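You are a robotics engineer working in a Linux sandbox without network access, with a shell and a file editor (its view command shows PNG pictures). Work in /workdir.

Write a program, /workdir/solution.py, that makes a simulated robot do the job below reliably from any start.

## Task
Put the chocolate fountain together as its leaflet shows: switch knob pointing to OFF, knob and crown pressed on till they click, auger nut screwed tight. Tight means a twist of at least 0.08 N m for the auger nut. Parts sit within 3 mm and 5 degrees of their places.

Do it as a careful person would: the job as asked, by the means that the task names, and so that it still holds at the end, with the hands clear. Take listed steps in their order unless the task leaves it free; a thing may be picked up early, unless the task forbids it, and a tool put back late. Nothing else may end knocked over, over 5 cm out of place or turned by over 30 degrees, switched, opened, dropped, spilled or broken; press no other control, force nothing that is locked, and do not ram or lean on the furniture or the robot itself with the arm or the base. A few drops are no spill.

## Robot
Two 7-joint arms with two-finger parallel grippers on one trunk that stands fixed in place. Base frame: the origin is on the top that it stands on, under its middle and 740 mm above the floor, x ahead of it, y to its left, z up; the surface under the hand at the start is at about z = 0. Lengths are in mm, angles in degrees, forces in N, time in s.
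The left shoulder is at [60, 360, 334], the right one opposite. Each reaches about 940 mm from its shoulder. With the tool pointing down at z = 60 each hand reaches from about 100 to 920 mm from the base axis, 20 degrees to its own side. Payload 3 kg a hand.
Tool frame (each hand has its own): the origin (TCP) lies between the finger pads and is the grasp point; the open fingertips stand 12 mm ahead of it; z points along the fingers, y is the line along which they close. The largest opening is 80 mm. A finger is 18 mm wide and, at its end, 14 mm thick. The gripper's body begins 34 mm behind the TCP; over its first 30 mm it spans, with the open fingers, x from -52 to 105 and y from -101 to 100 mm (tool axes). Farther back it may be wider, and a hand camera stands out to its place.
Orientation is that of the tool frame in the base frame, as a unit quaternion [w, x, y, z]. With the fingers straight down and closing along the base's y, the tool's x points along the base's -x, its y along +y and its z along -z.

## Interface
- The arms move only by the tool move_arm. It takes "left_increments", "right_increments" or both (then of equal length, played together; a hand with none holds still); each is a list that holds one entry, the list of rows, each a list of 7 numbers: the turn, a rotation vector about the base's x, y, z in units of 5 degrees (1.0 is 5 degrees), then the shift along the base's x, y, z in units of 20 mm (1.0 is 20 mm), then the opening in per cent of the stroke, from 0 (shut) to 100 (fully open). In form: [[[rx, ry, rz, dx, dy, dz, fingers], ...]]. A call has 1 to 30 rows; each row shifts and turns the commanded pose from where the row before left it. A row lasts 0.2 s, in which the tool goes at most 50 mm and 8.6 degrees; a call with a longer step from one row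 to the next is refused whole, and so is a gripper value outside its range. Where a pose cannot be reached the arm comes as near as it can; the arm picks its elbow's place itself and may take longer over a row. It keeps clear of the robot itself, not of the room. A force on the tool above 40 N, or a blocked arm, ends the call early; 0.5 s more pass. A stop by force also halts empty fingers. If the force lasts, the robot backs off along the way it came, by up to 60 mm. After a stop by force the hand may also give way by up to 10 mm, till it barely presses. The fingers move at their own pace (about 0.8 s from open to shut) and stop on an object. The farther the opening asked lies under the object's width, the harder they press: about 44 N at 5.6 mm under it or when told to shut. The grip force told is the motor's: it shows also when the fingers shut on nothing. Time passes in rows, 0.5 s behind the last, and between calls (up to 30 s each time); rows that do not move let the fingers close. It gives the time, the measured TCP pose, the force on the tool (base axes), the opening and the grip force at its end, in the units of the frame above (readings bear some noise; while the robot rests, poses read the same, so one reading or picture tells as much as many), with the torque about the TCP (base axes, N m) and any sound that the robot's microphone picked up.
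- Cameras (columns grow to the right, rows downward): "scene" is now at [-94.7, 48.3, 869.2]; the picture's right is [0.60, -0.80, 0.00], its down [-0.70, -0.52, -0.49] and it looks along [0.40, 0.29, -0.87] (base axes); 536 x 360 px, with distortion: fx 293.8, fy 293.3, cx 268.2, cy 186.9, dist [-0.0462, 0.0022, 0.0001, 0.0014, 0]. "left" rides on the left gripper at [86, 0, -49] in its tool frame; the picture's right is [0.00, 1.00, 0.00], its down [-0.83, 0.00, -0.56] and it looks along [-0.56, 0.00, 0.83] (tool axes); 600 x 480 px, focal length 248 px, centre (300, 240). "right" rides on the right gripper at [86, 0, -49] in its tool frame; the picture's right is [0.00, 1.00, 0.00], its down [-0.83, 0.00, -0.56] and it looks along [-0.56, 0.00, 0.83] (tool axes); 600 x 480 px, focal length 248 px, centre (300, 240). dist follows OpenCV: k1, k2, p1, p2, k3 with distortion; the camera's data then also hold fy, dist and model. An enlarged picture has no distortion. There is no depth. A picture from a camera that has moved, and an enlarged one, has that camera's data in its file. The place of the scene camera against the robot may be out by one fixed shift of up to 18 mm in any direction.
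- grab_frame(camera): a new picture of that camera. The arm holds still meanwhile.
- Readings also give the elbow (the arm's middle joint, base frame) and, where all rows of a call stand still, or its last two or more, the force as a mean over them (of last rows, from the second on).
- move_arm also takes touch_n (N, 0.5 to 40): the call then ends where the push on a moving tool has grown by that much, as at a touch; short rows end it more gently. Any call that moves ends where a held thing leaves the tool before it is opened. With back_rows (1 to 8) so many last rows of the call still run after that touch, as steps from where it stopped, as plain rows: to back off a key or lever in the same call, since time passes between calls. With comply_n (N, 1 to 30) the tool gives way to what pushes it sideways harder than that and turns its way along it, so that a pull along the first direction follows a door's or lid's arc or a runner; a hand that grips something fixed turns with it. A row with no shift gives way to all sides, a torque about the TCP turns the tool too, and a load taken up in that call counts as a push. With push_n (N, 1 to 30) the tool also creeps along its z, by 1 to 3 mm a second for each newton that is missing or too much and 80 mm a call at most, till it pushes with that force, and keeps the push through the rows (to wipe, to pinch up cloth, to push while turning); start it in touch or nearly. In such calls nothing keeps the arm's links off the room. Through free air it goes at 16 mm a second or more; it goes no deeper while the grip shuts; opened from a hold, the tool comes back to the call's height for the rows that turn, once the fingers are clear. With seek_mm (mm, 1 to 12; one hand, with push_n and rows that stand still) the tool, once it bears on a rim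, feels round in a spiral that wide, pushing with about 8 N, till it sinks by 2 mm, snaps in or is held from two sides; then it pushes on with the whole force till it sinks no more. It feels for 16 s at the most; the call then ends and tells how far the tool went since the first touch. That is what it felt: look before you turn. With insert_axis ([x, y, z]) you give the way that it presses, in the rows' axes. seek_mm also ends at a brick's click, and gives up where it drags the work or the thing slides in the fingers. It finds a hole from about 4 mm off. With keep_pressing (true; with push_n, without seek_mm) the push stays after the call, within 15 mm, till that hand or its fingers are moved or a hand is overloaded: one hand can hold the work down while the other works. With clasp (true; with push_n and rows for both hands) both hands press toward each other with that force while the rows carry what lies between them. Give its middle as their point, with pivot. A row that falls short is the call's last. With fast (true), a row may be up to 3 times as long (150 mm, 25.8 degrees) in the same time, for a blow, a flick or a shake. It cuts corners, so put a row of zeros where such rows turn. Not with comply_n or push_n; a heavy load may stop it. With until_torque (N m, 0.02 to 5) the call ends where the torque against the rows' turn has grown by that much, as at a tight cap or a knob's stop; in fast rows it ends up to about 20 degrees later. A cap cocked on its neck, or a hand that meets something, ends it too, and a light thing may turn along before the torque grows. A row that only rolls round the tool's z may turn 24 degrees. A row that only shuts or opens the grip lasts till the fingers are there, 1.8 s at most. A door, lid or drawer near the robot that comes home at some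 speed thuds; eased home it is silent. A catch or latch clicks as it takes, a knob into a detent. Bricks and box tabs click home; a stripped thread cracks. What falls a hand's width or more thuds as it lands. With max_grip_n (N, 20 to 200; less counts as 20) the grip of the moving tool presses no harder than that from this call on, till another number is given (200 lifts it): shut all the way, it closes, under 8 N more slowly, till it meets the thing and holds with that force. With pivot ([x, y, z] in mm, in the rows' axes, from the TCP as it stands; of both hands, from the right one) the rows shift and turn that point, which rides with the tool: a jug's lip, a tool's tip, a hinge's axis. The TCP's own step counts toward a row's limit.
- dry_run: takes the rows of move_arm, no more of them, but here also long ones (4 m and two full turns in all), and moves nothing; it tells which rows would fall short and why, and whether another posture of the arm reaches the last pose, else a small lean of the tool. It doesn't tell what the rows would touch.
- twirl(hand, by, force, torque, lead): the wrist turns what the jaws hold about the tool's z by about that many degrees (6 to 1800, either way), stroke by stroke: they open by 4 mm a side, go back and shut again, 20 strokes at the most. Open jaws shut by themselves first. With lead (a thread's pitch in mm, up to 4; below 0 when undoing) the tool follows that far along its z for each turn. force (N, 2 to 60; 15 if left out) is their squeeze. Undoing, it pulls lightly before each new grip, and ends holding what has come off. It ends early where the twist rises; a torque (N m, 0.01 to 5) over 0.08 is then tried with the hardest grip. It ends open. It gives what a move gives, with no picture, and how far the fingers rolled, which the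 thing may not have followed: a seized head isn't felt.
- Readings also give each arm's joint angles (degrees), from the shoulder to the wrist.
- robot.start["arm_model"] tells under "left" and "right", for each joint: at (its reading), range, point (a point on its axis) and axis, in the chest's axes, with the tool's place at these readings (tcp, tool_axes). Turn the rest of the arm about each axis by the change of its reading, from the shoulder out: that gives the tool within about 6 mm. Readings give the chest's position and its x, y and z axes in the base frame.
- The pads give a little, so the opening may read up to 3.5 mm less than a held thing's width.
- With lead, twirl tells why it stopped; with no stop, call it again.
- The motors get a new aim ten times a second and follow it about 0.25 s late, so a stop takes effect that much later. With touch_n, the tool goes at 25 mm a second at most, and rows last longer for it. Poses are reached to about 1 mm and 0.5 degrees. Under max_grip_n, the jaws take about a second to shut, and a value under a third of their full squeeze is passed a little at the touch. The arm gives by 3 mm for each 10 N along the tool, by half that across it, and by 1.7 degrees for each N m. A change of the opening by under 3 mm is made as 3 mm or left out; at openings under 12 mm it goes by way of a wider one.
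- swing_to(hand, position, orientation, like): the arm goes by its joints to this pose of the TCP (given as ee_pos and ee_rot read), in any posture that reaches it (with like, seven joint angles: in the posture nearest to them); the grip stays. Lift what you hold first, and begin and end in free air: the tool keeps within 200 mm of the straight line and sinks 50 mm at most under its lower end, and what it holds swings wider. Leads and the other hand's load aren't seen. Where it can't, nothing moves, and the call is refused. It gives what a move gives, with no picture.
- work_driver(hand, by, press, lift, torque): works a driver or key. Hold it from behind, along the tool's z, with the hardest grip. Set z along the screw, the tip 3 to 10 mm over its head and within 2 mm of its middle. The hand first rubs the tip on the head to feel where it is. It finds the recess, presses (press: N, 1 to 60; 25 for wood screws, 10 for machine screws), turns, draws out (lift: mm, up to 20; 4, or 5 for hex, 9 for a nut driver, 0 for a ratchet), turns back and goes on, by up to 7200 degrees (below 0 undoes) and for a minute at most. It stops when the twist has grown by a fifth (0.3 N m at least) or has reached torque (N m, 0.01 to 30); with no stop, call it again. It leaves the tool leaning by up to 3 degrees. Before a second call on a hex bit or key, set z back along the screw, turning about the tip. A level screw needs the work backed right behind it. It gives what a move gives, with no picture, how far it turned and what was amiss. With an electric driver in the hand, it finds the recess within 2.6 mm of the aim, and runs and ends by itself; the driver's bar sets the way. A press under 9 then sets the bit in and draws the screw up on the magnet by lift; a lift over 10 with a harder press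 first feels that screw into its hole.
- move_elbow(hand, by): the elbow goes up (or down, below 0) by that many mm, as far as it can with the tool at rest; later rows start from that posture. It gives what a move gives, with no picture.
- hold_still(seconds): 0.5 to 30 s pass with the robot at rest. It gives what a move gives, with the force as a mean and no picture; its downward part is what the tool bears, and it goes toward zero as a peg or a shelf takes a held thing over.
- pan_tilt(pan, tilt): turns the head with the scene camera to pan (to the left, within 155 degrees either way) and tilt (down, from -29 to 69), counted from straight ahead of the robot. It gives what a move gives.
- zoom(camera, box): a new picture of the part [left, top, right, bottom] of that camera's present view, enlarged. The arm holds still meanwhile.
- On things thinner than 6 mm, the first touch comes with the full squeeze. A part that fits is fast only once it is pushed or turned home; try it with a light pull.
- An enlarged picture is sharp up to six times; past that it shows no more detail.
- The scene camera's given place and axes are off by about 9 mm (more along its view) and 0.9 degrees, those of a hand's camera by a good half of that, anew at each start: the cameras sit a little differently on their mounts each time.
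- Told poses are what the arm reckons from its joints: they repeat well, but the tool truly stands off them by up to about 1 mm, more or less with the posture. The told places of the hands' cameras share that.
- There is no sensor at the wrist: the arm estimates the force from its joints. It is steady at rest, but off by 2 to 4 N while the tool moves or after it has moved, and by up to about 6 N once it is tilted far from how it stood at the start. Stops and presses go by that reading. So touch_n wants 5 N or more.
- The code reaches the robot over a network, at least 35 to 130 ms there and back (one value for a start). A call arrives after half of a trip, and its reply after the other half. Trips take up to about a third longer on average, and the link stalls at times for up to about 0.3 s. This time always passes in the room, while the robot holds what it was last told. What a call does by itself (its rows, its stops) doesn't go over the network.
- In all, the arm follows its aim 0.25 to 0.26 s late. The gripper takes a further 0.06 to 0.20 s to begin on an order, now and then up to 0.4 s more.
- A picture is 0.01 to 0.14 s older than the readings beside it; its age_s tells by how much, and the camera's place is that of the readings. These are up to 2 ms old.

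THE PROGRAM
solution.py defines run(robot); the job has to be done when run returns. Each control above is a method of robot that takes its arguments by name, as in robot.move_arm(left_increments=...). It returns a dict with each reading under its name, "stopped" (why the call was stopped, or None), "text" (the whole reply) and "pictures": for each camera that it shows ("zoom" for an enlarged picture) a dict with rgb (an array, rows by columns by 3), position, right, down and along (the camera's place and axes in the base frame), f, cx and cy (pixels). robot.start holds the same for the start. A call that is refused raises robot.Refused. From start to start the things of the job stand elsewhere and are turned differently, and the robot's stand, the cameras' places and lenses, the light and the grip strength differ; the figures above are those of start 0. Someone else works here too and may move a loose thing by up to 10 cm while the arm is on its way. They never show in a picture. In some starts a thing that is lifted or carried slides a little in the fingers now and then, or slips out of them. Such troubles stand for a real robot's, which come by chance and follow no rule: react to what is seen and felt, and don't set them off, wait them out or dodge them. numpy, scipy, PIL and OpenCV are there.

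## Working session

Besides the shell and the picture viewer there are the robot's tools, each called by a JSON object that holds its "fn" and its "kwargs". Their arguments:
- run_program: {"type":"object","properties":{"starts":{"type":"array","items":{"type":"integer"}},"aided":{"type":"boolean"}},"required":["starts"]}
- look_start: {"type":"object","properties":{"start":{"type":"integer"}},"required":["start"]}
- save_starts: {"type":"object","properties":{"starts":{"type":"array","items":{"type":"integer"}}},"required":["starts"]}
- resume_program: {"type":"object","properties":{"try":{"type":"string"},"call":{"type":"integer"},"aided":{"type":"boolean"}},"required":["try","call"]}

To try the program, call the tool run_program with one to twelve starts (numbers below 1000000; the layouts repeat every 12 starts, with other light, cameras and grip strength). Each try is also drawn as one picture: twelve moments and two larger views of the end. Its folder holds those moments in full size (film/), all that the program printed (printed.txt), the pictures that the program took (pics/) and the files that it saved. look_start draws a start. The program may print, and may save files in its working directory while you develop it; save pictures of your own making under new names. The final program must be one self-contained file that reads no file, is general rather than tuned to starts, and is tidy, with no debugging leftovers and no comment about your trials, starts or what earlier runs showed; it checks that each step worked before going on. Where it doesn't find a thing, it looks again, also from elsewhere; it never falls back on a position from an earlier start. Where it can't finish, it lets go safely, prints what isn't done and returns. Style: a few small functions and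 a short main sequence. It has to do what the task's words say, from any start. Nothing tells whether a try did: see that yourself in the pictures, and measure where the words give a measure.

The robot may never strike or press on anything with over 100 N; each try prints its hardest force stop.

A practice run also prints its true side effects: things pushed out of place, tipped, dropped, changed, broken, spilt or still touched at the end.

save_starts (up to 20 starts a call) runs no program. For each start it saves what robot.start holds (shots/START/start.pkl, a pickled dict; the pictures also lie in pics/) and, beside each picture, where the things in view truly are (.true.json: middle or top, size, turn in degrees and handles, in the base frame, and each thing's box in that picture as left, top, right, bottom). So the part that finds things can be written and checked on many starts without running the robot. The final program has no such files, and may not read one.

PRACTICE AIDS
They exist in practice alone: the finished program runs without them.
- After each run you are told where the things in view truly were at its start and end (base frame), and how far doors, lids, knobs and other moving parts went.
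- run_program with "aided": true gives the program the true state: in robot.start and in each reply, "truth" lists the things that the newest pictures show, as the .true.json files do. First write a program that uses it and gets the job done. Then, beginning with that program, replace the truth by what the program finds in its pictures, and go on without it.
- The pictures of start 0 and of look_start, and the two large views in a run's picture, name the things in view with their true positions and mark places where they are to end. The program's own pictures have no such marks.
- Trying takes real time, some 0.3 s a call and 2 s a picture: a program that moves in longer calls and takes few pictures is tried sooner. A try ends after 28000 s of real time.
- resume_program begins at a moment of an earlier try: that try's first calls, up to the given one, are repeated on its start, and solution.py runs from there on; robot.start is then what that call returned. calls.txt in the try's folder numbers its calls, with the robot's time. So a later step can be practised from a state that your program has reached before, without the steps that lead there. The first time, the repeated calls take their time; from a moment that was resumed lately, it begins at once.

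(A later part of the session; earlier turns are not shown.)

```bash
cd /workdir; cat src/3_*.py
```

```text
# ---------------------------------------------------------------- an arm

HAND = np.array([[0, y, z, r] for y in (-80, -40, 0, 40, 80) for z, r in ((-56, 23), (-85, 29))]      # as balls
                + [[x, side * y, z, r] for side in (-1, 1) for x, y, z, r in
                   ((0, 88, -47, 14), (-34, 14, -66, 22), (92, 10, -56, 18), (0, 65, -125, 26))]
                + [[58, 0, -78, 12], [0, 0, -130, 46], [0, 0, -180, 48], [0, 0, -235, 48]], float)
EASY = 0, 0, 0, 140, 0, 40, 0       # a plain posture, with the elbow up
PALM = 34.                  # how far the palm lies behind the TCP
PEDESTAL = (97, 102), (135, 87), (300, 64)       # height and radius of what the hand must avoid at an arm's foot
LEAFLETS = 488., 54.        # the leaflets' stands: x of their foot, and their slope
NEIGHBOUR = 15., 140.       # the next job's things lie right of this y and are up to this high


def finger_balls(opening):
    return [[0, side * (opening / 2 + y), z, r] for side in (-1, 1) for y, z, r in ((8, 3, 10), (13, -20, 12))]


class Arm:
    """One arm: its readings, its kinematics, and its simple moves."""

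    def __init__(self, robot, side):
        self.robot, self.side = robot, side
        model, chest = robot.start['arm_model'][side], np.array(robot.start['chest position'])
        self.zero, self.limits = np.array(model['at']), np.array(model['range'])
        self.points, self.axes = np.array(model['point']) + chest, np.array(model['axis'])
        self.tool = shift(*model['tcp'] + chest)
        self.tool[:3, :3] = Rotation.from_matrix(np.transpose(model['tool_axes'])).as_matrix()
        self.clicked = False
        self.read(robot.start)
        self.aim, self.opening = self.pose, 80.
        self.mount = inv(self.pose) @ camera_pose(robot.start['pictures'][side])
        self.correction = np.eye(4)     # from the camera's told pose to its true one
        self.part, self.held = None, None       # what the hand holds, and its pose in the tool frame

    def read(self, reply):
        w, x, y, z = reply[self.side + '_ee_rot']
        self.pose = shift(*reply[self.side + '_ee_pos'])
        self.pose[:3, :3] = Rotation.from_quat([x, y, z, w]).as_matrix()
        self.joints = np.array(reply[self.side + '_joint angles'])
        self.force = np.array(reply[self.side + '_wrist_force'])
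        self.gap = reply[self.side + '_finger_gap']
        self.clicked |= any(sound in (reply.get('heard') or '') for sound in ('snap', 'click'))
        return reply

    def links(self, postures):
        """For each posture: the tool's pose, and a point on each joint's axis and its direction."""
        link = np.tile(np.eye(4), (len(postures), 1, 1))
        points, axes = [], []
        for point, axis, angles in zip(self.points, self.axes, (postures - self.zero).T):
            points.append(apply(link, point[None])[:, 0])
            axes.append(link[:, :3, :3] @ axis)
            link = link @ shift(*point) @ nudges(np.outer(angles, [0, 0, 0, *axis])) @ shift(*-point)
        return link @ self.tool, np.stack(points, 1), np.stack(axes, 1)

    def guess(self, poses):
        """The plain posture with the first joint turned toward each pose and the last one rolled to it."""
        postures = np.tile(np.array(EASY, float), (len(poses), 1))
        now, wanted = ((pose[:, :2, 3] - self.points[0, :2]) @ [1, 1j] for pose in (self.links(postures)[0], poses))
        postures[:, 0] += np.angle(wanted / now, deg=True) * self.axes[0, 2]
        roll = yaw_of((inv(self.links(postures)[0]) @ poses).transpose(1, 2, 0))
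        postures[:, 6] += roll * np.sign(self.axes[6] @ self.tool[:3, 2])
        middle = self.limits.mean(1)
        return (postures - middle + 180) % 360 + middle - 180

    def solve(self, poses, postures, rounds=35):
        """Inverse kinematics from these starting postures; also tells which of them arrived."""
        low, high = self.limits[:, 0] + 3, self.limits[:, 1] - 3
        for _ in range(rounds):
            tools, points, axes = self.links(postures)
            offset, spin = difference(tools, poses)
            error = np.c_[offset / 200, np.radians(spin)]
            slopes = np.concatenate([np.cross(axes, tools[:, None, :3, 3] - points) / 200, axes], 2)
            for _ in range(2):
                stiffness = slopes.transpose(0, 2, 1) @ slopes + 1e-3 * np.eye(6)
                step = np.degrees(slopes @ np.linalg.solve(stiffness, error[..., None]))[..., 0]
                slopes[np.where(step < 0, postures <= low, postures >= high)] = 0
            step *= 25 / np.maximum(25, np.abs(step).max(1, keepdims=True))
            postures = np.clip(postures + step, low, high)
        return postures, norm(error, axis=1) < 2e-3

    def balls(self, postures, ignore=()):
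        """The arm as balls (x, y, z, radius): its fixed end, and its wrist, hand, fingers and load."""
        tools, points, axes = self.links(postures)
        shoulder, elbow, wrist = points[:, 0], points[:, 3], points[:, 5]
        forearm = axes[:, 4] * np.sign(np.sum(axes[:, 4] * (elbow - wrist), 1, keepdims=True))
        upper = [(shoulder, 60), (shoulder - [0, 0, 70], 60)]
        upper += [(shoulder + side * 72 * axes[:, 1], 60) for side in (-1, 1)]
        upper += [(shoulder + share * (elbow - shoulder), 66) for share in (0.35, 0.7)]
        upper += [(elbow + side * 50 * axes[:, 3], 60) for side in (-1, 1)]
        lower = [(wrist + along * forearm, 58) for along in (0, 90, 180, 270)]
        lower += [(wrist + side * 60 * axes[:, 5], 48) for side in (-1, 1)]
        carried = finger_balls(self.opening)
        if self.part and self.part not in ignore:
            size = min(self.part.radius, self.part.height / 2)
            rim = [(*polar(self.part.radius - size, a), z) for a in range(0, 360, 45)
                   for z in np.linspace(size, self.part.height - size, 3)]
            carried += [[*point, size] for point in apply(self.held, np.unique(np.round(rim), axis=0))]
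        hand = np.r_[HAND, carried]

        def stack(balls):
            return np.stack([np.c_[centre, np.full(len(centre), radius)] for centre, radius in balls], 1)
        on_tool = np.dstack([apply(tools, hand[:, :3]), np.tile(hand[:, 3], (len(tools), 1))])
        return stack(upper), np.concatenate([stack(lower), on_tool], 1)

    def rows(self, path, speed=0):
        """The rows that lead through these poses; without a speed, one long row for each."""
        rows = []
        for start, end, speed in zip([self.aim, *path], path, np.broadcast_to(speed, len(path))):
            offset, spin = difference(start, end)
            count = int(np.ceil(max(1, 5 * norm(offset) / speed, norm(spin) / min(8.4, speed / 8)))) if speed else 1
            rows += [[*(spin / count / 5).tolist(), *(offset / count / 20).tolist(), self.opening / 0.8]] * count
        return rows

    def move(self, *path, speed=120., **options):
        """Go straight from pose to pose; returns the last reply."""
        rows = self.rows(path, speed)
        for first in range(0, len(rows), 30):
            reply = self.read(self.robot.move_arm(**{self.side + '_increments': [rows[first:first + 30]]}, **options))
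            if reply['stopped']:
                self.aim = self.pose
                if self.part and 'left the tool' in reply['stopped']:
                    part, self.part = self.part, None
                    raise Stuck(f'the {part.name} slipped out of the fingers')
                return reply
        lag = np.concatenate(difference(np.eye(4), inv(path[-1]) @ self.pose))
        self.aim = path[-1] @ nudges(lag * 0.4 * (norm(self.force) < 6))      # in free air, learn from the readings
        return reply

    def can_move(self, *path):
        try:
            return 'short' not in self.robot.dry_run(**{self.side + '_increments': [self.rows(path)]})['text']
        except self.robot.Refused:
            return False

    def fingers(self, opening, **options):
        self.opening = float(opening)
        return self.move(self.aim, **options)


# ---------------------------------------------------------------- planning

def ball_gaps(these, those):
    """For each posture, the least distance between two sets of balls."""
    distances = norm(these[:, :, None, :3] - those[:, None, :, :3], axis=3)
    return (distances - these[:, :, None, 3] - those[:, None, :, 3]).min((1, 2))


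def clearance(cell, arm, postures, ignore=()):
    """For each posture, how far the arm and its load stay from each other thing, and how high above the table."""
    upper, lower = arm.balls(postures, ignore)
    x, y, z, radius = np.moveaxis(lower, 2, 0)
    foot, slope = LEAFLETS[0], np.radians(LEAFLETS[1])
    gaps = [np.maximum((foot - x) * np.sin(slope) + z * np.cos(slope), z - 280),
            np.maximum(y - NEIGHBOUR[0], z - NEIGHBOUR[1]),
            np.where(np.arange(z.shape[1]) < len(HAND) + 6, z - 4, np.inf)]        # fingers and load may touch the table
    posts = [(0, 0, 900, 60)] + [(*each.points[0, :2], *step) for each in (cell.left, cell.right) for step in PEDESTAL]
    gaps += [np.hypot(np.maximum(np.hypot(x - px, y - py) - size, 0), np.maximum(z - top, 0))
             for px, py, top, size in posts]
    gaps += [part.distances(pose, lower[..., :3]).min(2) for part, pose in cell.where.items() if part not in ignore]
    other = cell.left if arm is cell.right else cell.right
    own = [ball_gaps(lower[:, 4:], upper[:, :4]),
           ball_gaps(np.concatenate([upper, lower], 1), np.concatenate(other.balls(other.joints[None], ignore), 1))]
    return np.r_[(np.array(gaps) - radius).min(2), own].T, (z - radius).min(1)


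def plan(cell, arm, options, ignore=(), bias=0.):
    """Rank options, each a chain of tool poses that the arm is to pass.

    Returns (cost, index of the option, posture at its first pose) for those that are possible, best first.
    """
    if not len(options):
        return []
    options = np.array(options)
    which, cost = np.arange(len(options)), np.zeros(len(options)) + bias
    postures = arm.guess(options[:, -1])
    for step in reversed(range(options.shape[1])):
        postures, arrived = arm.solve(options[which, step], postures, 25)
        gap = clearance(cell, arm, postures, ignore)[0].min(1)
        slack = np.minimum(postures - arm.limits[:, 0], arm.limits[:, 1] - postures).min(1)
        cost += (3 * np.maximum(0, 30 - gap) + 15 * np.maximum(0, 10 - gap) + 6 * np.maximum(0, 10 - slack)) / options.shape[1]
        good = arrived & (gap > 2) & np.isfinite(cost) & (np.abs(postures[:, [2, 4]]) < [30, 70]).all(1)
        postures, cost, which = postures[good], cost[good], which[good]
        if not good.any():
            return []
    cost += 0.15 * np.abs(postures - arm.joints).max(1) + np.abs(postures[:, [2, 4]]) @ [0.5, 0.2]
    return [(cost[i], which[i], postures[i]) for i in np.argsort(cost)]


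def least_costs(cell, arm, groups, ignore=()):
    """For each of these equally large groups of chains, the cost of its best chain."""
    costs = np.full(len(groups), np.inf)
    for cost, index, _ in plan(cell, arm, [chain for group in groups for chain in group], ignore)[::-1]:
        costs[index // len(groups[0])] = cost
    return costs


def route(cell, arm, goal):
    """Postures that lead to `goal` well clear of things, an empty hand high and a load low: a lazy roadmap search."""
    def risks(postures):
        gaps, lowest = clearance(cell, arm, postures)
        possible = (gaps > least).all(1) & (lowest > 5) & (arm.links(postures)[0][:, 2, 2] < flattest)
        height = np.abs(lowest - 35) / 150 if arm.part else 0.4 * np.maximum(0, 1 - lowest / 150)
        return np.where(possible, 0.1 + 3 * np.maximum(0, 1 - gaps.min(1) / 45) ** 2 + height, np.inf)

    ends = np.array([arm.joints, goal])
    least = np.minimum(8, clearance(cell, arm, ends)[0].min(0) - 1.5)
    flattest = max(-0.45, *arm.links(ends)[0][:, 2, 2] + 0.15)
    between = ends[0] + cell.rng.uniform(0, 1, (130, 1)).round(1) * (ends[1] - ends[0])
    tools = arm.links(between)[0]
    tools[:, :3, 3] += cell.rng.uniform([-90, -90, 0], [120, 90, 250], (130, 3)) * cell.rng.uniform(0.2, 1.2, (130, 1))
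    tools[:45, 2, 3] = arm.links(ends)[0][:, 2, 3].min()
    between = arm.solve(tools, between, 6)[0]
    between[:, 3] = np.minimum(between[:, 3], max(165, *ends[:, 3]))
    nodes = np.r_[ends, between]
    places, risk = arm.links(nodes)[0][:, :3, 3], risks(nodes)
    turning = np.abs(nodes[:, None] - nodes).max(2) + 20
    spans = norm(places[:, None] - places, axis=2) + 1
    costs = turning + spans * ((risk[:, None] + risk) / 2 + spans / 250)       # guesses, till a leg has been checked
    costs[0, 1], known = turning[0, 1], set()
    while len(known) < 600:
        lengths, before = dijkstra(costs, indices=0, return_predecessors=True)
        if np.isinf(lengths[1]):
            break
        path = [1]
        while path[0]:
            path.insert(0, before[path[0]])
        legs = list(zip(path, path[1:]))
        if known.issuperset(legs):
            step = max(6.5, sum(turning[leg] for leg in legs) / 22)
            return np.concatenate([np.linspace(nodes[a], nodes[b], int((turning[a, b] - 20) / step) + 2)[1:]
                                   for a, b in legs])
        for a, b in set(legs) - known:
            postures = np.linspace(nodes[a], nodes[b], 20)
            length = norm(np.diff(arm.links(postures)[0][:, :3, 3], axis=0), axis=1).sum() + 1
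            costs[a, b] = turning[a, b] + length * risks(postures).mean()
        known.update(legs)
    return None


def reach(cell, arm, options, ignore=(), bias=0.):
    """Go by a clear way to the first pose of the best of these chains (see plan); returns which chain it is."""
    for _, index, posture in (plan(cell, arm, options, ignore, bias) * 3)[:8]:
        way, chain = route(cell, arm, posture), options[index]
        if way is not None and arm.can_move(*(path := arm.links(way)[0][:-1]), *chain):
            speeds = np.clip(10 * clearance(cell, arm, np.r_[way, way[-1:]])[0].min(1), 100, 240)
            if arm.move(*path, chain[0], chain[0], speed=speeds)['stopped']:
                raise Stuck(f'the {arm.side} arm was stopped on its way')
            return index
    raise OutOfReach(f'the {arm.side} arm cannot reach the place')
```

```bash
cd /workdir; cat src/4_*.py
```

```text
# ---------------------------------------------------------------- seeing

def camera_pose(picture):
    pose = shift(*picture['position'])
    pose[:3, :3] = Rotation.from_matrix(np.c_[picture['right'], picture['down'], picture['along']]).as_matrix()
    return pose


def sample(image, pixels, how=cv2.INTER_LINEAR):
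    pixels = pixels.astype(np.float32)
    return np.concatenate([cv2.remap(image, block[..., 0], block[..., 1], how)
                           for block in np.array_split(pixels, len(pixels) // 30000 + 1)])


class View:
    """A picture of a hand camera, with the hand's pose and the picture's edges and tints."""

    def __init__(self, arm, picture):
        self.told = camera_pose(picture)
        self.camera, self.tool, self.gap = self.told @ arm.correction, self.told @ inv(arm.mount), arm.gap
        self.focal, self.centre = picture['f'], np.array([picture['cx'], picture['cy']]) - 0.5
        self.image = cv2.GaussianBlur(np.sqrt(picture['rgb'].astype(np.float32) * 255), (0, 0), 0.8)
        dx, dy = (cv2.Sobel(self.image, -1, *order) / 8 for order in ((1, 0), (0, 1)))
        self.noise = np.sqrt(np.median((dx * dx + dy * dy).sum(2)))
        thin = cv2.Canny(np.int16(28 * dx), np.int16(28 * dy), 13 + 32 * self.noise, 16 + 48 * self.noise, L2gradient=True)
        across = np.arctan2(2 * (dx * dy).sum(2), (dx * dx - dy * dy).sum(2))
        self.distances = np.array([cv2.distanceTransform(np.uint8(thin * np.cos(across - angle) < 190), cv2.DIST_L2, 3)
                                   for angle in np.arange(12) * np.pi / 6])       # to the next edge of each direction
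        tints = np.log(self.image + 1) @ np.float32([[2 / 3, 2, 1], [2 / 3, -2, 1], [2 / 3, 0, -2]])
        self.tints = tints - np.median(tints[:len(tints) // 2], (0, 1))            # lighter, redder, yellower

    def project(self, points):
        local = apply(inv(self.camera), points)
        return self.centre + self.focal * local[..., :2] / np.maximum(local[..., 2:], 1)

    def scale(self, points):
        """Pixels to the mm at these points."""
        return self.focal / norm(points - self.camera[:3, 3], axis=1).mean()

    def normals(self, points, tangents):
        along = self.project(points + 0.1 * tangents) - self.project(points)
        return along[..., ::-1] * [1, -1] / (norm(along, axis=-1, keepdims=True) + 1e-9)

    def inside(self, pixels):
        return np.all((pixels > 4) & (pixels < np.array(self.image.shape[1::-1]) - 5), -1)

    def behind_hand(self, rays):
        x, y, z = np.moveaxis(apply(inv(self.tool), rays), -1, 0)
        x, y = np.abs(x), np.abs(y) - self.gap / 2
        return ((x < 11) & (y > -1) & (y < 16) & (z < 13.5) | (x < 13) & (y > 3) & (y < 29) & (z < -5)
                | (x < 25) & (z < -32)).any(-1)

    def outline(self, part, pose, edges, scene):
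        """The points and tangents of these edges that the camera can see, in the part's frame."""
        eye = self.camera[:3, 3]
        points, tangents = map(np.concatenate, zip(*(edge((inv(pose) @ self.camera)[:3, 3]) for edge in edges)))
        placed = apply(pose, points)
        rays = placed[:, None] + np.geomspace(0.003, 0.9, 150)[:, None] * (eye - placed)[:, None]
        hidden = self.behind_hand(rays) | ~self.inside(self.project(placed))
        for other, other_pose in {**scene, part: pose}.items():
            x, y, z = np.moveaxis(apply(inv(other_pose), rays), 2, 0)
            grow = -0.3 if other is part else 0.3
            for at_x, at_y, low, high, out0, out1, in0, in1 in other.solids:
                radius, share = np.hypot(x - at_x, y - at_y), (z - low) / (high - low)
                hidden |= ((z > low + 0.2) & (z < high - 0.2) & (radius < out0 + share * (out1 - out0) + grow)
                           & (radius > (in0 + share * (in1 - in0) - grow if in0 else -1))).any(1)
        return points[~hidden], tangents[~hidden]

    def near(self, poses, points, tangents, tolerance):
        """For each pose, what share of the outline has an edge along it within about so many pixels."""
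        poses = np.float32(inv(self.camera) @ poses)[:, :3]
        x, y, z = np.moveaxis(poses @ np.float32(np.c_[points, np.ones(len(points))].T), 1, 0)
        u, v, w = np.moveaxis(poses[..., :3] @ np.float32(tangents.T), 1, 0)
        direction = np.rint(np.arctan2(v * z - y * w, u * z - x * w) * np.float32(12 / np.pi) + 6).astype(int) % 12
        column, row = (np.rint(middle + self.focal * side / np.maximum(z, 1)).astype(int).clip(0, size - 1)
                       for side, middle, size in zip((x, y), self.centre.tolist(), self.image.shape[1::-1]))
        return np.mean(1 / (1 + (self.distances[direction, row, column] / tolerance) ** 2), 1)

    def off_tint(self, spots, radius, z, *tint):
        """For each spot, how far the colours on a ring around it are from this tint."""
        pixels = self.project(spots[:, None] + np.c_[*polar(radius, np.arange(0, 360, 30)), np.full(12, z)])
        return np.where(self.inside(pixels), norm((sample(self.tints, pixels) - tint) * [0.35, 1.2, 1.2], axis=2), 1)

    def snap(self, points, tangents, reach):
        """For each point of an outline: the strongest edge across it, its normal, and whether there is one."""
        pixels, normals = self.project(points), self.normals(points, tangents)
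        steps = np.arange(-reach - 1, reach + 1.1, 0.5)
        profile = sample(self.image, pixels[:, None] + steps[:, None] * normals[:, None], cv2.INTER_CUBIC)
        slope = norm(profile[:, 2:] - profile[:, :-2], axis=2)
        peaks = np.where((slope[:, 1:-1] >= slope[:, :-2]) & (slope[:, 1:-1] >= slope[:, 2:]), slope[:, 1:-1], 0)
        best, each = (peaks * (1 - 0.5 * np.abs(steps[2:-2]) / reach)).argmax(1), np.arange(len(points))
        before, peak, after = (slope[each, best + k] for k in range(3))
        offset = steps[2:-2][best] + np.clip(0.25 * (before - after) / (before - 2 * peak + after - 1e-6), -0.5, 0.5)
        return pixels + offset[:, None] * normals, normals, peaks[each, best] > 0.8 + 2 * self.noise


def look(arm, part=None, pose=None, margin=0.):
    """Take a picture: the whole view, or enlarged to the part's edges with a margin in mm."""
    if part is None:
        return View(arm, arm.robot.grab_frame(camera=arm.side)['pictures'][arm.side])
    lens = arm.robot.start['pictures'][arm.side]
    size = np.array(lens['rgb'].shape[1::-1]) / 2
    relative = inv(arm.pose @ arm.mount @ arm.correction) @ pose
    local = apply(relative, np.concatenate([edge(inv(relative)[:3, 3])[0] for edge in [*part.edges, *part.marks]]))
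    local[:, 2] = np.maximum(local[:, 2], 10)
    low, high = ((size + lens['f'] * (local[:, :2] + side * margin) / local[:, 2:]).clip(0, 2 * size)
                 for side in (-1, 1))
    low, high = low.min(0), high.max(0)
    half = size * np.clip(((high - low) / size).max() / 2, 1 / 6, 1)
    middle = np.clip((low + high) / 2, half, 2 * size - half)
    box = np.r_[middle - half, middle + half].round().astype(int).tolist()
    return View(arm, arm.robot.zoom(camera=arm.side, box=box)['pictures']['zoom'])


def search(view, part, pose, edges, ranges, scene, pivot=np.eye(4)):
    """Coarse-to-fine search within these ranges (shifts and turns at the pivot): the best pose and its score."""
    def moved(steps):
        return pose @ pivot @ nudges(steps * ranges) @ inv(pivot)

    points, tangents = view.outline(part, pose, edges, scene)
    if len(points) < 8:
        return pose, -1.
    points, tangents = (values[::len(values) // 200 + 1] for values in (points, tangents))
    placed, rng = apply(pose, points), np.random.default_rng(0)
    slopes = np.sum((view.project(apply(moved(np.eye(6) / 100), points)) - view.project(placed)) * 100
                    * view.normals(placed, tangents @ pose[:3, :3].T), 2)
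    stiffness = slopes @ slopes.T / len(points)
    count = 20 * 2 ** np.count_nonzero(ranges)
    steps = rng.uniform(-1, 1, (4 * count, 1, 6)) * rng.uniform(0, 1, (4 * count, 1, 1)) ** 0.4
    for survivors, tolerance in zip((160, 80, 40, 20, 10, 5, 1), np.geomspace(1.5 + np.trace(stiffness) ** 0.5 / 12, 1.5, 7)):
        scores = view.near(moved(steps.reshape(-1, 6)), points, tangents, tolerance).reshape(steps.shape[:2])
        scores -= 0.02 * ((steps * np.sign(ranges)) ** 2).sum(2)
        best = np.argsort(-scores.max(1))[:survivors]
        parents = steps[best, scores[best].argmax(1)]
        spread = inv(stiffness / (0.6 * tolerance) ** 2 + 12 * np.eye(6))
        steps = rng.multivariate_normal(np.zeros(6), spread, (len(best), 2 * count // len(best) + 1))
        steps = (parents[:, None] + steps - steps[:, :1] * (np.arange(steps.shape[1]) == 0)[:, None]).clip(-1.3, 1.3)
    return moved(parents[0]), scores.max()


def adjust(view, part, pose, edges, leeway, scene, pivot=np.eye(4)):
    """Least-squares fit of a pose to the picture's edges; also tells what share of the outline lies on them.

    The leeway tells how far each shift and turn at the pivot may plausibly go.
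    """
    def moved(values):
        return pose @ pivot @ nudges(values * leeway) @ inv(pivot)

    def misfits(values):
        return np.where(seen, ((view.project(apply(moved(values), points)) - pixels) * normals).sum(1) / unit, 9)

    values = np.zeros(6)
    for reach in (4, 2.5):
        now = moved(values)
        points, tangents = view.outline(part, now, edges, scene)
        if len(points) < 8:
            return pose, 0.
        unit = max(1, 0.2 * view.scale(apply(now, points)))
        pixels, normals, seen = view.snap(apply(now, points), tangents @ now[:3, :3].T, reach * unit)
        values = least_squares(lambda v: np.r_[misfits(v), v], values, loss='cauchy', f_scale=reach / 3).x
    return moved(values), np.mean(1 / (1 + (misfits(values) / 1.5) ** 4))


def fit(view, part, pose, ranges, leeway, scene, pivot=np.eye(4)):
    """Where the part is in this view, within these ranges of `pose`; the last range is for its own turn."""
    edges = [*part.edges, *part.marks] if 0 < ranges[5] < 10 else part.edges
    pose = search(view, part, pose, [*edges, *part.rough], [*ranges[:5], ranges[5] * (0 < ranges[5] < 10)], scene, pivot)[0]
    pose, share = adjust(view, part, pose, edges, [*leeway[:5], 0], scene, pivot)
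    if part.marks and ranges[5]:
        span = min(ranges[5], 30)
        pose = max((search(view, part, pose @ turn(z=angle), part.marks, [0, 0, 0, 0, 0, span], scene)
                    for angle in range(span - ranges[5], ranges[5], 2 * span)), key=lambda found: found[1])[0]
        pose, share = adjust(view, part, pose, [*part.edges, *part.marks], [*leeway[:5], 3], scene, pivot)
    return pose, share


def any_way_up(views, part, point, scene):
    """The pose of a part that lies about this point, however it is turned, and how well it fits there."""
    def refine(pose, ranges):
        shares = []
        for view in views:
            pose, share = fit(view, part, pose, ranges, [2] * 5, scene, middle)
            shares.append(share)
        sunk = max(0, resting(part, pose)[2, 3] - pose[2, 3] - 2)
        return np.mean(shares) - sunk / 50 - tilt_of(pose) / 3000, pose

    middle, reach = shift(z=part.height / 2), 8 + 0.3 * part.size
    found = []
    for tilt, count in (0, 1), (40, 6), (90, 10), (140, 6), (180, 1):
        for heading in np.arange(count) * 360 / count:
            pose = shift(*point) @ turn(z=heading) @ turn(y=tilt) @ inv(middle)
            pose = search(views[0], part, pose, [*part.edges, *part.rough], [reach] * 3 + [25, 25, 0], scene, middle)[0]
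            found.append(refine(pose, [4, 4, 4, 6, 6, 0]))
    found = [refine(pose, [2, 2, 2, 2, 2, 180]) for _, pose in sorted(found, key=lambda each: each[0])[-4:]]
    return max(found, key=lambda each: each[0])[::-1]


def scan(views, part, spots):
    """How much each spot looks like the part standing there, in each view."""
    scores = np.zeros((len(views), len(spots)))
    for view, score in zip(views, scores):
        eye = view.camera[:3, 3]
        penalty = np.median(view.off_tint(spots, *part.skin), 1) if part.skin else np.zeros(len(spots))
        likely = penalty < 0.3
        if likely.any():
            away = (eye - spots[likely])[:, :2]
            poses = nudges(np.c_[spots[likely], 0 * away, np.degrees(np.arctan2(away[:, 1], away[:, 0]))])
            typical = shift(eye[0] + 60, eye[1] + 60, spots[0, 2]) @ turn(z=225)
            points, tangents = view.outline(part, typical, [*part.edges, *part.rough], {})
            some = np.linspace(0, len(points) - 1, 70).round().astype(int)
            score[likely] = view.near(poses, points[some], tangents[some], 2.2) - penalty[likely]
    return scores
```

```bash
cd /workdir; cat src/5_*.py
```

```text
# ---------------------------------------------------------------- finding the parts

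PARKING = {'left': shift(200, 780, 350) @ pointing_down(60), 'right': shift(400, -260, 400) @ pointing_down(0)}
LOOKOUTS = [shift(325, y, 325) @ pointing_down(0, -20) for y in (270, 480, 720)]
SLIDE = [5, 1.5, 7, 4, 14, 8], [2, 1, 2, 1, 3]      # how far a part may slide in the fingers: range and leeway
SPOTS = np.array(list(product(np.arange(-20, 490, 4.), np.arange(50, 1000, 4.), [0.])))


class Cell:
    """The robot, where the parts are known to be, and which of them are mounted."""

    def __init__(self, robot):
        self.robot, self.rng = robot, np.random.default_rng(0)
        self.left, self.right = Arm(robot, 'left'), Arm(robot, 'right')
        self.where, self.mounted, self.fastened = {}, [BASE, SHAFT], set()
        self.views, self.before = [], []        # the latest survey, and the first one of this step

    def room(self, ignore=()):
        """For each of the SPOTS, how far it is from the known parts."""
        return np.min([np.full(len(SPOTS), np.inf)]
                      + [norm(SPOTS[:, :2] - apply(pose, np.array([[x, y, 0]]))[:, :2], axis=1) - outer
                         for part, pose in self.where.items() if part not in ignore
                         for x, y, _, _, outer, *_ in part.solids], 0)

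    def seat(self, part):
        """Where a part belongs; the auger is keyed to the base's drive, which stands through the basin."""
        place = self.where[part.onto][:3, 3] + [0, 0, part.seat[2] - part.onto.seat[2]]
        return shift(*place) @ turn(z=yaw_of(self.where[BASE if part is AUGER else part.onto]))

    def threaded(self, part):
        """Whether a loose part is somewhere on the way down to its seat."""
        return part.onto is not None and norm((self.where[part] - self.seat(part))[:2, 3]) < 15

    def lowered(self, part):
        """Whether a loose part is on its seat, or so near it that it may be pressed, screwed or tapped home."""
        rise = self.where[part][2, 3] - part.seat[2]
        return self.threaded(part) and abs(rise) < (25 if part in TIERS else part.snug + 2.5)

    def scene(self, arm):
        """Everything that may hide an edge from this arm's camera."""
        return {**self.where, arm.part: arm.pose @ arm.held} if arm.part else self.where


def park(cell, arm):
    if norm((arm.pose - PARKING[arm.side])[:3, 3]) > 5:
        reach(cell, arm, [[PARKING[arm.side]]])


def overlook(cell, arm, point, heading):
    """Bring the hand to a point or above it, as upright as it can, heading that far from straight outward."""
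    outward = shift(*point) @ turn(z=np.degrees(np.arctan2(*(point - arm.points[0])[1::-1])))
    ways = list(product((0, 40, 80, 130), (0, 12, 24, 36, 48), (0, -30, 30, -60, 60)))
    reach(cell, arm, [[outward @ shift(z=z) @ turn(y=lean) @ pointing_down(heading + angle)] for z, lean, angle in ways],
          bias=np.abs(ways) @ [2, 3, 2])


def locate(cell, part, z=0.):
    """Find a standing part in the survey pictures; None if they do not show it."""
    spots = SPOTS[cell.room() > 0.6 * part.radius] + [0, 0, z]
    scores = scan(cell.views, part, spots)
    merit = [0.3, 0.7] @ np.sort(scores, 0)[-2:]
    best = merit.argmax()
    if merit[best] < 0.45:
        return None
    return fit(cell.views[scores[:, best].argmax()], part, shift(*spots[best]), [4, 4, 0, 0, 0, 180],
               [2, 2, 0, 0, 0], cell.where)[0]


def survey(cell, spread=0.):
    """Look over the table and note what stands on it; `spread` varies the places to look from."""
    arm, views = cell.left, {}
    for index in (0, 1, 2) if arm.pose[1, 3] < 480 else (2, 1, 0):
        aside = shift(*spread * cell.rng.uniform([0, -70, 0], [60, 70, 70]))
        reach(cell, arm, [[aside @ LOOKOUTS[index] @ turn(z=spread * cell.rng.uniform(-25, 25))]])
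        views[index] = look(arm)
    known, cell.where, cell.views = cell.where, {}, [views[index] for index in range(3)]
    shown = BASIN if BASIN in cell.mounted else BASE
    pose = locate(cell, shown, shown.seat[2])
    if pose is None or shown in known and norm((pose - known[shown])[:2, 3]) < 15:
        cell.where = {part: known[part] for part in cell.mounted if part in known}
    elif shown is BASE:
        cell.where = {part: pose @ shift(*part.seat) for part in cell.mounted}
    else:
        cell.where = {part: shift(*(pose - known[BASIN])[:2, 3]) @ known[part] for part in cell.mounted}
    for part in (BASIN, LARGE, MEDIUM, SMALL, TOWER, STAND, CROWN, NUT, KNOB):
        if part not in cell.mounted and (pose := locate(cell, part)) is not None:
            cell.where[part] = pose
    if AUGER not in cell.mounted and STAND in cell.where:
        cell.where[AUGER] = cell.where[STAND] @ shift(z=12)


def newcomers(cell, part):
    """The places where the survey shows the most change since the step began."""
    points = np.concatenate([SPOTS + [0, 0, z] for z in range(12, 230, 8)])
    votes = []
    for old, new in zip(cell.before, cell.views):
        change = norm(np.array([new.tints - old.tints, new.tints]) * [0.35, 1.2, 1.2], axis=3).min(0).clip(0, 0.25)
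        change = cv2.GaussianBlur(cv2.erode(change, np.ones((3, 3))), (0, 0), 0.35 * part.size)
        pixels = new.project(points)
        votes.append(sample(change, pixels[:, None])[:, 0] * new.inside(pixels))
    merit = [0.1, 0.6, 0.3] @ np.sort(votes, 0) * (1 - points[:, 2] / 600)
    for _ in range(5):
        best = points[merit.argmax()]
        yield best
        merit[norm(points - best, axis=1) < 1.5 * part.size + 25] = 0


def rummage(cell, arm, part):
    """Look closely, where the survey has it and wherever something has changed, for a part that may lie any way up."""
    middle, best, needed = shift(z=part.height / 2), None, 0.62
    points = [(cell.where[part] @ middle)[:3, 3]] if part in cell.where else []
    for point in [*points, *newcomers(cell, part)]:
        views = []
        for heading in -90, 90:
            with suppress(OutOfReach):
                overlook(cell, arm, point + [0, 0, 50 + part.size], heading)
                views.append(look(arm, part, shift(*point) @ inv(middle), part.size))
        if views:
            scene = {other: pose for other, pose in cell.where.items() if other is not part}
            pose, share = any_way_up(views, part, point, scene)
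            if share > needed:
                best, needed = pose, share
            if share > 0.78:
                break
    cell.where.pop(part, None)
    if best is not None:
        cell.where[part] = upright(best, best[2, 3]) if tilt_of(best) < 3 else best


def find(cell, arm, part):
    """Survey the table for a part; after a mishap, or if it does not show, search on."""
    arm.fingers(80)
    survey(cell)
    if cell.before and part is not BASE:
        rummage(cell, arm, part)
    cell.before = cell.before or cell.views
    for _ in range(2):
        if part not in cell.where:
            survey(cell, 1)
    if part not in cell.where:
        raise Stuck(f'the {part.name} is not to be seen')


def examine(cell, arm, part, ranges, leeway=(2, 2, 1, 0, 0)):
    """Measure a part's pose in an enlarged picture."""
    view = look(arm, part, cell.where[part], max(ranges[:3]) + 2)
    pose, share = fit(view, part, cell.where[part], ranges, leeway, cell.scene(arm))
    if share < 0.6:
        raise Stuck(f'the {part.name} is not where it was expected')
    cell.where[part] = pose
    return view


def calibrate(cell, arm):
    """Find how the camera truly sits on the hand: seen from all sides, the base must come out at one place."""
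    start, sightings = cell.where[BASE][:3, 3].copy(), []
    for height, heading in (110, -90), (110, 90), (230, 90), (230, -90):
        overlook(cell, arm, start + [0, 0, height], heading)
        view = examine(cell, arm, BASE, [25, 25, 20, 0, 0, 15], (9, 9, 9, 0, 0))
        sightings.append((view.told, inv(view.camera) @ cell.where[BASE]))

    def scatter(values):
        places = [(told @ nudges(values[:6]) @ local)[:3, 3] - [*values[6:], 0] for told, local in sightings]
        return np.r_[np.ravel(places), values[:3] / 60, values[3:6] / 3]

    result = least_squares(scatter, [0] * 6 + [*start[:2]])
    if np.abs(result.fun).max() > 2:
        raise Stuck('the base moved while the camera was being calibrated')
    arm.correction = nudges(result.x[:6])
    mean = np.mean([told @ arm.correction @ local for told, local in sightings], 0)
    cell.where[BASE] = shift(*result.x[6:]) @ turn(z=yaw_of(mean))


# ---------------------------------------------------------------- handling

@dataclass
class Grips:
    holds: np.ndarray       # poses of the tool in the part's frame
    costs: np.ndarray
    width: float            # of the part between the fingers


def approach(part, pose, grip):
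    """The tool clear of the part, above it if it stands and else drawn back, and the tool at this grip."""
    tool = pose @ grip
    if tilt_of(pose) < 5 and tilt_of(grip) > 120:
        return [shift(z=part.height - part.grip_z + 37) @ tool, tool]
    return [tool @ shift(z=-45), tool]


def lowest(cell, part, held):
    """The tool's pose with the part on its seat, or as near to it as the auger's tip lets the palm come."""
    tool = cell.seat(part) @ inv(held)
    if AUGER in cell.mounted:
        tool[2, 3] = max(tool[2, 3], cell.where[AUGER][2, 3] + AUGER.height + 2 - PALM)
    return tool


def feeds(cell, part, held):
    """For each way that the part fits: the tool drawn aside to see the seat, above the seat, and on it."""
    chains = []
    for angle in np.arange(0, 360, part.period or 30):
        above = shift(z=part.travel + 12) @ cell.seat(part) @ turn(z=angle) @ inv(held)
        aside = shift(*-(part.radius + 12) * (part is not BASIN) * above[:2, 0], 25) @ above
        chains.append([aside, above, shift(z=3) @ lowest(cell, part, held @ turn(z=-angle))])
    return chains


def beneath(cell, part):
    return [other for other in cell.mounted if other.seat[:2] == part.seat[:2]]


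def ring(part, lean):
    """Grips from all round a standing part, in its frame, with the hand leaning that far from its axis."""
    return [shift(z=part.grip_z) @ pointing_down(heading, -lean) @ shift(z=-lean / 11)
            for heading in range(0, 360, 60 if part is BASIN else 6 if lean > 40 else 15)]


def mounting_grips(cell, arm, part):
    """The grips by which the arm can mount a part, and what each costs."""
    holds, costs = [], []
    for lean in (lean for lean in (0, 8, 19, 31) if lean <= part.lean):
        grips = ring(part, lean)
        groups = [feeds(cell, part, inv(grip)) for grip in (grips if part.period else grips[:1])]
        holds += grips
        costs += [*np.full(len(grips), 1.5 * lean) + 2 * least_costs(cell, arm, groups, [part, *beneath(cell, part)])]
    return Grips(np.array(holds)[np.isfinite(costs)], np.array(costs)[np.isfinite(costs)], part.width)


def moving_grips(part):
    """The grips by which a standing part may be moved."""
    leans = (0, 8) if part is BASIN else (0, 8, 19, 31, 41, 48, 55)
    holds, costs = zip(*((grip, 1.5 * lean) for lean in leans for grip in ring(part, lean)))
    return Grips(np.array(holds), np.array(costs), part.width)


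def rescuing_grips(part, pose, radius, z, width, cant):
    """The grips from above on one handle of a part that lies anyhow; those nearest to its own top cost least."""
    uphill = np.degrees(np.arctan2(pose[2, 1], pose[2, 0]))
    ways = product(uphill + np.arange(0, 360, 18), np.arange(-180, 180, 9 if radius else 7.5), (0, 180)[:1 + bool(radius)])
    tools = pose @ [turn(z=heading) @ shift(0, radius, z) @ turn(x=cant) @ pointing_down(0, lean) @ turn(z=roll)
                    @ shift(z=-3) for heading, lean, roll in ways]
    tools = tools[tools[:, 2, 2] < -0.3]
    tips = np.array(list(product((-9, 9), (-width / 2 - 20, width / 2 + 20), [12])))
    lifts = np.maximum(0, 2 - apply(tools, tips)[..., 2].min(1))
    tools[:, 2, 3] += lifts
    holds = inv(pose) @ tools
    hand = np.r_[HAND, finger_balls(width + 12)]
    free = (part.distances(np.eye(4), apply(holds, hand[:, :3])).min(2) > hand[:, 3]).all(1) & (lifts < 8)
    return Grips(holds[free], (1.5 * np.degrees(np.arccos(-holds[:, 2, 2].clip(-1, 1))) + 5 * lifts)[free], width)


def hover(cell, arm, part, grips):
    """Bring the open hand over a part and, if it stands, look closely; returns the grip that the hand is set for."""
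    arm.fingers(grips.width + 12)
    z = cell.where[part][2, 3]
    for turned in (15,) if part is BASE else (180, 15) if part.period else (0,):
        chains = [approach(part, cell.where[part], grip) for grip in grips.holds]
        grip = grips.holds[reach(cell, arm, chains, [part], grips.costs)]
        if tilt_of(cell.where[part]) > 1:
            break
        examine(cell, arm, part, [10, 10, 0, 0, 0, turned])
        cell.where[part][2, 3] = z
    return grip


def grasp(cell, arm, part, grips):
    """Grip a part in the best of these ways."""
    grip = hover(cell, arm, part, grips)
    clear, tool = approach(part, cell.where[part], grip)
    arm.move(clear)
    if arm.move(tool, speed=25, touch_n=7)['stopped']:
        if norm(difference(arm.pose, tool)[0]) > 5:
            raise Stuck(f'the fingers met something beside the {part.name}')
        arm.move(arm.aim @ shift(z=-1), speed=10)
    arm.fingers(0)
    if abs(arm.gap - grips.width + 1) > 3.5:
        raise Stuck(f'the fingers did not close on the {part.name}')
    arm.part, arm.held, arm.clicked = part, inv(arm.aim) @ cell.where[part], False


def pick(cell, arm, part, grips):
    """Grip a part and lift it free."""
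    grasp(cell, arm, part, grips)
    rise, pose = part.height - part.grip_z + 37, cell.where[part]
    if cell.threaded(part):
        rise = part.seat[2] + part.travel + 20 - pose[2, 3]
    elif BASIN in cell.mounted and norm((pose - cell.where[BASIN])[:2, 3]) < BASIN.radius + part.radius:
        rise = max(rise, BASIN.seat[2] + BASIN.height + 15 + (resting(part, pose) - pose)[2, 3])
    del cell.where[part]
    arm.move(*[shift(z=rise) @ arm.aim] * 2, speed=40)


def pick_anyhow(cell, arm, part):
    """Pick a part up by the first of its handles that the hand can get at."""
    pose = cell.where[part]
    choices = [moving_grips(part)] * int(tilt_of(pose) < 30)
    for grips in choices + [rescuing_grips(part, pose, *handle) for handle in part.handles]:
        with suppress(OutOfReach):
            return pick(cell, arm, part, grips)
    raise OutOfReach(f'the hand cannot get at the {part.name}')


def check_hold(arm):
    """Measure how the part sits in the fingers."""
    part = arm.part
    view = look(arm, part, arm.pose @ arm.held, 8)
    pose, share = fit(view, part, view.tool @ arm.held, *SLIDE, {}, inv(arm.held))
    if share < 0.66:
        raise Stuck(f'the {part.name} is not in the fingers as it was gripped')
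    arm.held = inv(view.tool) @ pose


def release(cell, arm):
    """Open the fingers and draw them up."""
    part, arm.part = arm.part, None
    cell.where[part] = arm.pose @ arm.held
    arm.fingers(min(80, arm.gap + 13))
    arm.move(approach(part, arm.aim @ arm.held, inv(arm.held))[0], speed=50)


def free_spots(cell, arm, part):
    """Some bare places on the table with room for the part and the hand, the handiest first."""
    bare = np.min([view.off_tint(SPOTS, part.radius + 8, 0, 0, 0, 0).max(1) for view in cell.views], 0) < 0.3
    room = np.min([cell.room(), LEAFLETS[0] - 15 - SPOTS[:, 0], SPOTS[:, 1] - NEIGHBOUR[0] - 100], 0) - part.radius
    own, builder = (norm(SPOTS[:, :2] - each.points[0, :2], axis=1) for each in (arm, cell.left))
    merit = np.minimum(room, 50) - 0.1 * np.abs(builder - 420) - 0.3 * np.maximum(0, 320 - builder)
    spots, open_ = [], bare & (room > 10) & (builder > 150 + part.radius) & (own < 820)
    while open_.any() and len(spots) < 12:
        spots.append(SPOTS[open_][merit[open_].argmax()])
        open_ &= norm(SPOTS - spots[-1], axis=1) > 45
    return spots


def set_down(cell, arm, tilts):
    """Put the held part on a free spot where it can be gripped well, at the first of these tilts that will do."""
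    part, grip, lying = arm.part, inv(arm.held), tilts[0] > 45
    places = [shift(*spot) @ turn(z=angle) for spot in free_spots(cell, arm, part) for angle in range(0, 360, 30)]
    axis = np.cross(grip[:3, 2], [0, 0, -1])
    tipped = [resting(part, turn(*tilt * axis / (norm(axis) + 1e-9))) for tilt in tilts]
    rest = tipped[0] if lying else np.eye(4)
    later = rescuing_grips(part, rest, *part.handles[0]) if lying else mounting_grips(cell, cell.left, part)
    tools = rest @ later.holds[np.argsort(later.costs)[:12]]
    costs = least_costs(cell, cell.left, [[[tool] for tool in place @ tools] for place in places], [part]).clip(0, 500)
    costs = np.repeat(costs.reshape(-1, 12).min(1), 12) if part.period < 360 and not lying else costs
    poses = [shift(z=3) @ place @ pose for pose in tipped for place in places]
    chains = [[shift(z=40) @ pose @ grip, *approach(part, pose, grip)[::-1]] for pose in poses]
    index = reach(cell, arm, chains, bias=np.add.outer(20 * np.array(tilts), costs + np.arange(len(places)) / 2).ravel())
    arm.move(shift(z=9) @ chains[index][1], speed=40)
    arm.move(shift(z=-6) @ chains[index][1], speed=8, touch_n=6)
    release(cell, arm)
    cell.where[part] = places[index % len(places)] @ rest


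def hand_over(cell, giver, taker):
    """Turn the held part's top toward the other hand and let that take it."""
    part, grips = giver.part, moving_grips(giver.part)
    stages = [shift(x, y, 330) @ turn(z=heading) @ turn(y=tilt)
              for x, y, heading, tilt in product((320, 420), (0, 100), (-120, -90, -60), (60, 75, 90, 105))]
    costs = least_costs(cell, taker, [[[tool] for tool in stage @ ring(part, 8)[::2]] for stage in stages])
    reach(cell, giver, [[stage @ turn(z=angle) @ inv(giver.held)] for stage in stages for angle in range(0, 360, 20)],
          bias=np.repeat(2 * costs, 18))
    check_hold(giver)
    cell.where[part] = giver.pose @ giver.held
    try:
        grasp(cell, taker, part, grips)
    finally:
        del cell.where[part]
    giver.part = None
    giver.fingers(giver.gap + 10)
    giver.move(giver.aim @ shift(z=-60), speed=40)
    park(cell, giver)


def stand(cell, arm):
    """Stand the held part on the table, as upright as the hand can get it, so that it rights itself."""
    tilts = tilt_of(turn(x=180) @ arm.held) - np.array([90, 75, 63, 58, 54, 48, 40, 25, 20])
    set_down(cell, arm, [0, *tilts[(tilts > 0) & (tilts < arm.part.steady)]])


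def empty_hands(cell):
    """Put down what is held: standing if that can be done, else on its side, else by way of the other hand."""
    left, right = cell.left, cell.right
    if left.part:
        with suppress(OutOfReach):
            stand(cell, left)
    if left.part in (AUGER, TOWER, NUT):
        with suppress(OutOfReach):
            set_down(cell, left, [90, 100])
    if left.part:
        hand_over(cell, left, right)
    if right.part:
        stand(cell, right)
    park(cell, right)


def fetch(cell, arm, part):
    """Get a part into the hand; one that cannot be gripped fit for mounting is first put down in a better way."""
    grips = mounting_grips(cell, arm, part)
    for _ in range(4):
        with suppress(OutOfReach):
            return pick(cell, arm, part, grips)
        pick_anyhow(cell, arm, part)
        empty_hands(cell)
        if tilt_of(cell.where[part]) > 1:
            find(cell, arm, part)
    raise OutOfReach(f'the hand cannot get a good grip on the {part.name}')


def make_room(cell, arm):
    """Slide the base outward if it stands too near the arm for an upright hand."""
    start = cell.where[BASE][:3, 3]
    reach_out = norm(SPOTS[:, :2] - arm.points[0, :2], axis=1)
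    if norm(start[:2] - arm.points[0, :2]) > 315:
        return
    crowding = 5 * np.maximum(0, 335 - reach_out) + 3 * np.maximum(0, 95 - cell.room([BASE, SHAFT]))
    slide = shift(*SPOTS[np.argmin(norm(SPOTS - start, axis=1) + crowding)] - start)
    grips = moving_grips(BASE)
    grips.costs += least_costs(cell, arm, [[[slide @ tool]] for tool in cell.where[BASE] @ grips.holds], [BASE])
    grasp(cell, arm, BASE, grips)
    arm.move(slide @ arm.aim, speed=25)
    release(cell, arm)
    calibrate(cell, arm)


# ---------------------------------------------------------------- mounting

def feed(cell, arm):
    """Line the held part up with its seat and lower it there, till it is free no more."""
    part = arm.part
    check_hold(arm)
    index = reach(cell, arm, feeds(cell, part, arm.held), beneath(cell, part))
    if part is not BASIN:       # which hides its seat
        examine(cell, arm, part.onto, [6, 6, 0, 0, 0, 15 * (part.onto is BASIN)])
    arm.move(*[feeds(cell, part, arm.held)[index][1]] * 2, speed=60)
    check_hold(arm)
    if part is NUT and (tilt_of(turn(x=180) @ arm.held) > 3 or norm(arm.held[:2, 3]) > 2.5):
        raise Stuck('the auger nut is askew in the fingers')
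    _, above, goal = feeds(cell, part, arm.held)[index]
    arm.move(*[shift(z=-9) @ above] * 2, speed=30)
    arm.move(shift(z=part.snug - 2) @ goal, speed=14, touch_n=12)
    if arm.pose[2, 3] > goal[2, 3] + part.snug:
        arm.move(above, speed=30)
        raise Stuck(f'the {part.name} does not go on')


def press(arm):
    """Push the held part down till it clicks; tells whether it did."""
    start, rest = arm.aim, arm.force[2]
    while not arm.clicked and arm.force[2] - rest < 33 and arm.aim[2, 3] > start[2, 3] - 20:
        arm.move(shift(z=-1.2) @ arm.aim, speed=6)
    arm.move(shift(z=max(0, arm.force[2] - rest) / 3.3) @ arm.aim, speed=10)
    return arm.clicked


def screw(arm):
    """Turn the held nut down; tells whether it became tight."""
    arm.move(shift(z=-5) @ arm.aim, speed=4, touch_n=5)
    for _ in range(6):
        reply = arm.read(arm.robot.twirl(hand=arm.side, by=1800, force=20, torque=0.13, lead=1))
        arm.aim = arm.pose
        if 'twist' in (reply['stopped'] or ''):
            return True
    return False


def fasten(cell, arm):
    """Press or screw the held part home if it needs that, and let go of it."""
    part = arm.part
    if part.snug and (screw if part is NUT else press)(arm):
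        cell.fastened.add(part)
    release(cell, arm)
    if part.snug and part not in cell.fastened:
        raise Stuck(f'the {part.name} is not fast')


def tap(cell, arm, part):
    """Free a tier that has jammed on the tower by a touch on the high side of its skirt."""
    high = np.degrees(np.arctan2(*-cell.where[part][1::-1, 2]))
    rise = cell.where[part][2, 3] - part.seat[2] + 0.8 * part.radius * np.sin(np.radians(tilt_of(cell.where[part])))
    ways = list(product(range(-60, 61, 20), (15, 30, 45), (0, 90, 180, 270)))
    ends = [shift(*cell.seat(part)[:3, 3]) @ turn(z=high + angle) @ shift(0.8 * part.radius, 0, 10) @ turn(y=lean)
            @ pointing_down(heading) @ shift(z=-15) for angle, lean, heading in ways]
    arm.fingers(0)
    index = reach(cell, arm, [[shift(z=rise + 20) @ end, end] for end in ends], [part], np.abs(ways) @ [2, 0, 0])
    start = arm.aim
    arm.move(ends[index], speed=15, touch_n=7)
    arm.move(start, speed=40)


def seated(cell, arm, part):
    """See whether the part sits on its seat."""
    seat = cell.seat(part)
    cell.where[part] = seat @ turn(z=yaw_of(cell.where[part]) - yaw_of(seat))
    examine(cell, arm, part, [4, 4, 25, 12, 12, 0] if part in TIERS else [3, 3, 6, 0, 0, 10], (2, 2, 3, 1, 1))
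    offset, spin = difference(seat, cell.where[part])
    return norm(offset) < 2.7 and tilt_of(cell.where[part]) < 3 and (part is not KNOB or abs(spin[2]) < 4)


def verify(cell, arm, part):
    """Note the part as mounted once it is seen on its seat, if need be from other sides."""
    for heading in (None, 90, -90, 60, -60):
        if heading:
            arm.fingers(80)
            overlook(cell, arm, cell.seat(part)[:3, 3] + [0, 0, part.height + part.travel], heading)
        with suppress(Stuck):
            if seated(cell, arm, part):
                cell.where[part] = upright(cell.where[part], part.seat[2])
                return cell.mounted.append(part)
            if part in TIERS and heading:
                tap(cell, arm, part)
    raise Stuck(f'the {part.name} does not sit right')


def install(cell, arm, part):
    """Mount a part, going on from wherever it is; what is on its seat already is never pulled off."""
    empty_hands(cell)
    if part not in cell.fastened:
        find(cell, arm, part)
        if not cell.lowered(part):
            if part is BASIN:
                hover(cell, arm, BASE, moving_grips(BASE))
            fetch(cell, arm, part)
            feed(cell, arm)
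        elif part.snug:
            grasp(cell, arm, part, mounting_grips(cell, arm, part))
        if arm.part:
            fasten(cell, arm)
    verify(cell, arm, part)


def prepare(cell, arm, part):
    find(cell, arm, part)
    calibrate(cell, arm)
    make_room(cell, arm)
    cell.where[SHAFT] = cell.where[BASE] @ shift(*SHAFT.seat)


def persist(cell, step, part):
    """Do a step; after a mishap, get the hand clear and try again."""
    arm, cell.before = cell.left, []
    for tries_left in reversed(range(6)):
        try:
            return step(cell, arm, part)
        except (Stuck, cell.robot.Refused) as trouble:
            print(f'Trouble: {trouble}.')
            if not tries_left:
                raise
        if not arm.part:
            arm.fingers(max(arm.opening, min(80, arm.gap + 13)))
        arm.move(shift(z=30) @ arm.aim, speed=50)


def withdraw(cell):
    """Put down whatever is still held, if need be right where it is, and get the hands clear."""
    with suppress(Stuck):
        empty_hands(cell)
    for arm in cell.left, cell.right:
        if arm.part:
            arm.move(shift(z=-arm.aim[2, 3]) @ arm.aim, speed=20, touch_n=6)
            release(cell, arm)
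        park(cell, arm)


def run(robot):
    cell = Cell(robot)
    try:
        park(cell, cell.right)
        persist(cell, prepare, BASE)
        for part in STEPS:
            persist(cell, install, part)
    except (Stuck, robot.Refused):
        print('Not done:', ', '.join(part.name for part in STEPS if part not in cell.mounted))
    with suppress(Stuck, robot.Refused):
        withdraw(cell)
```

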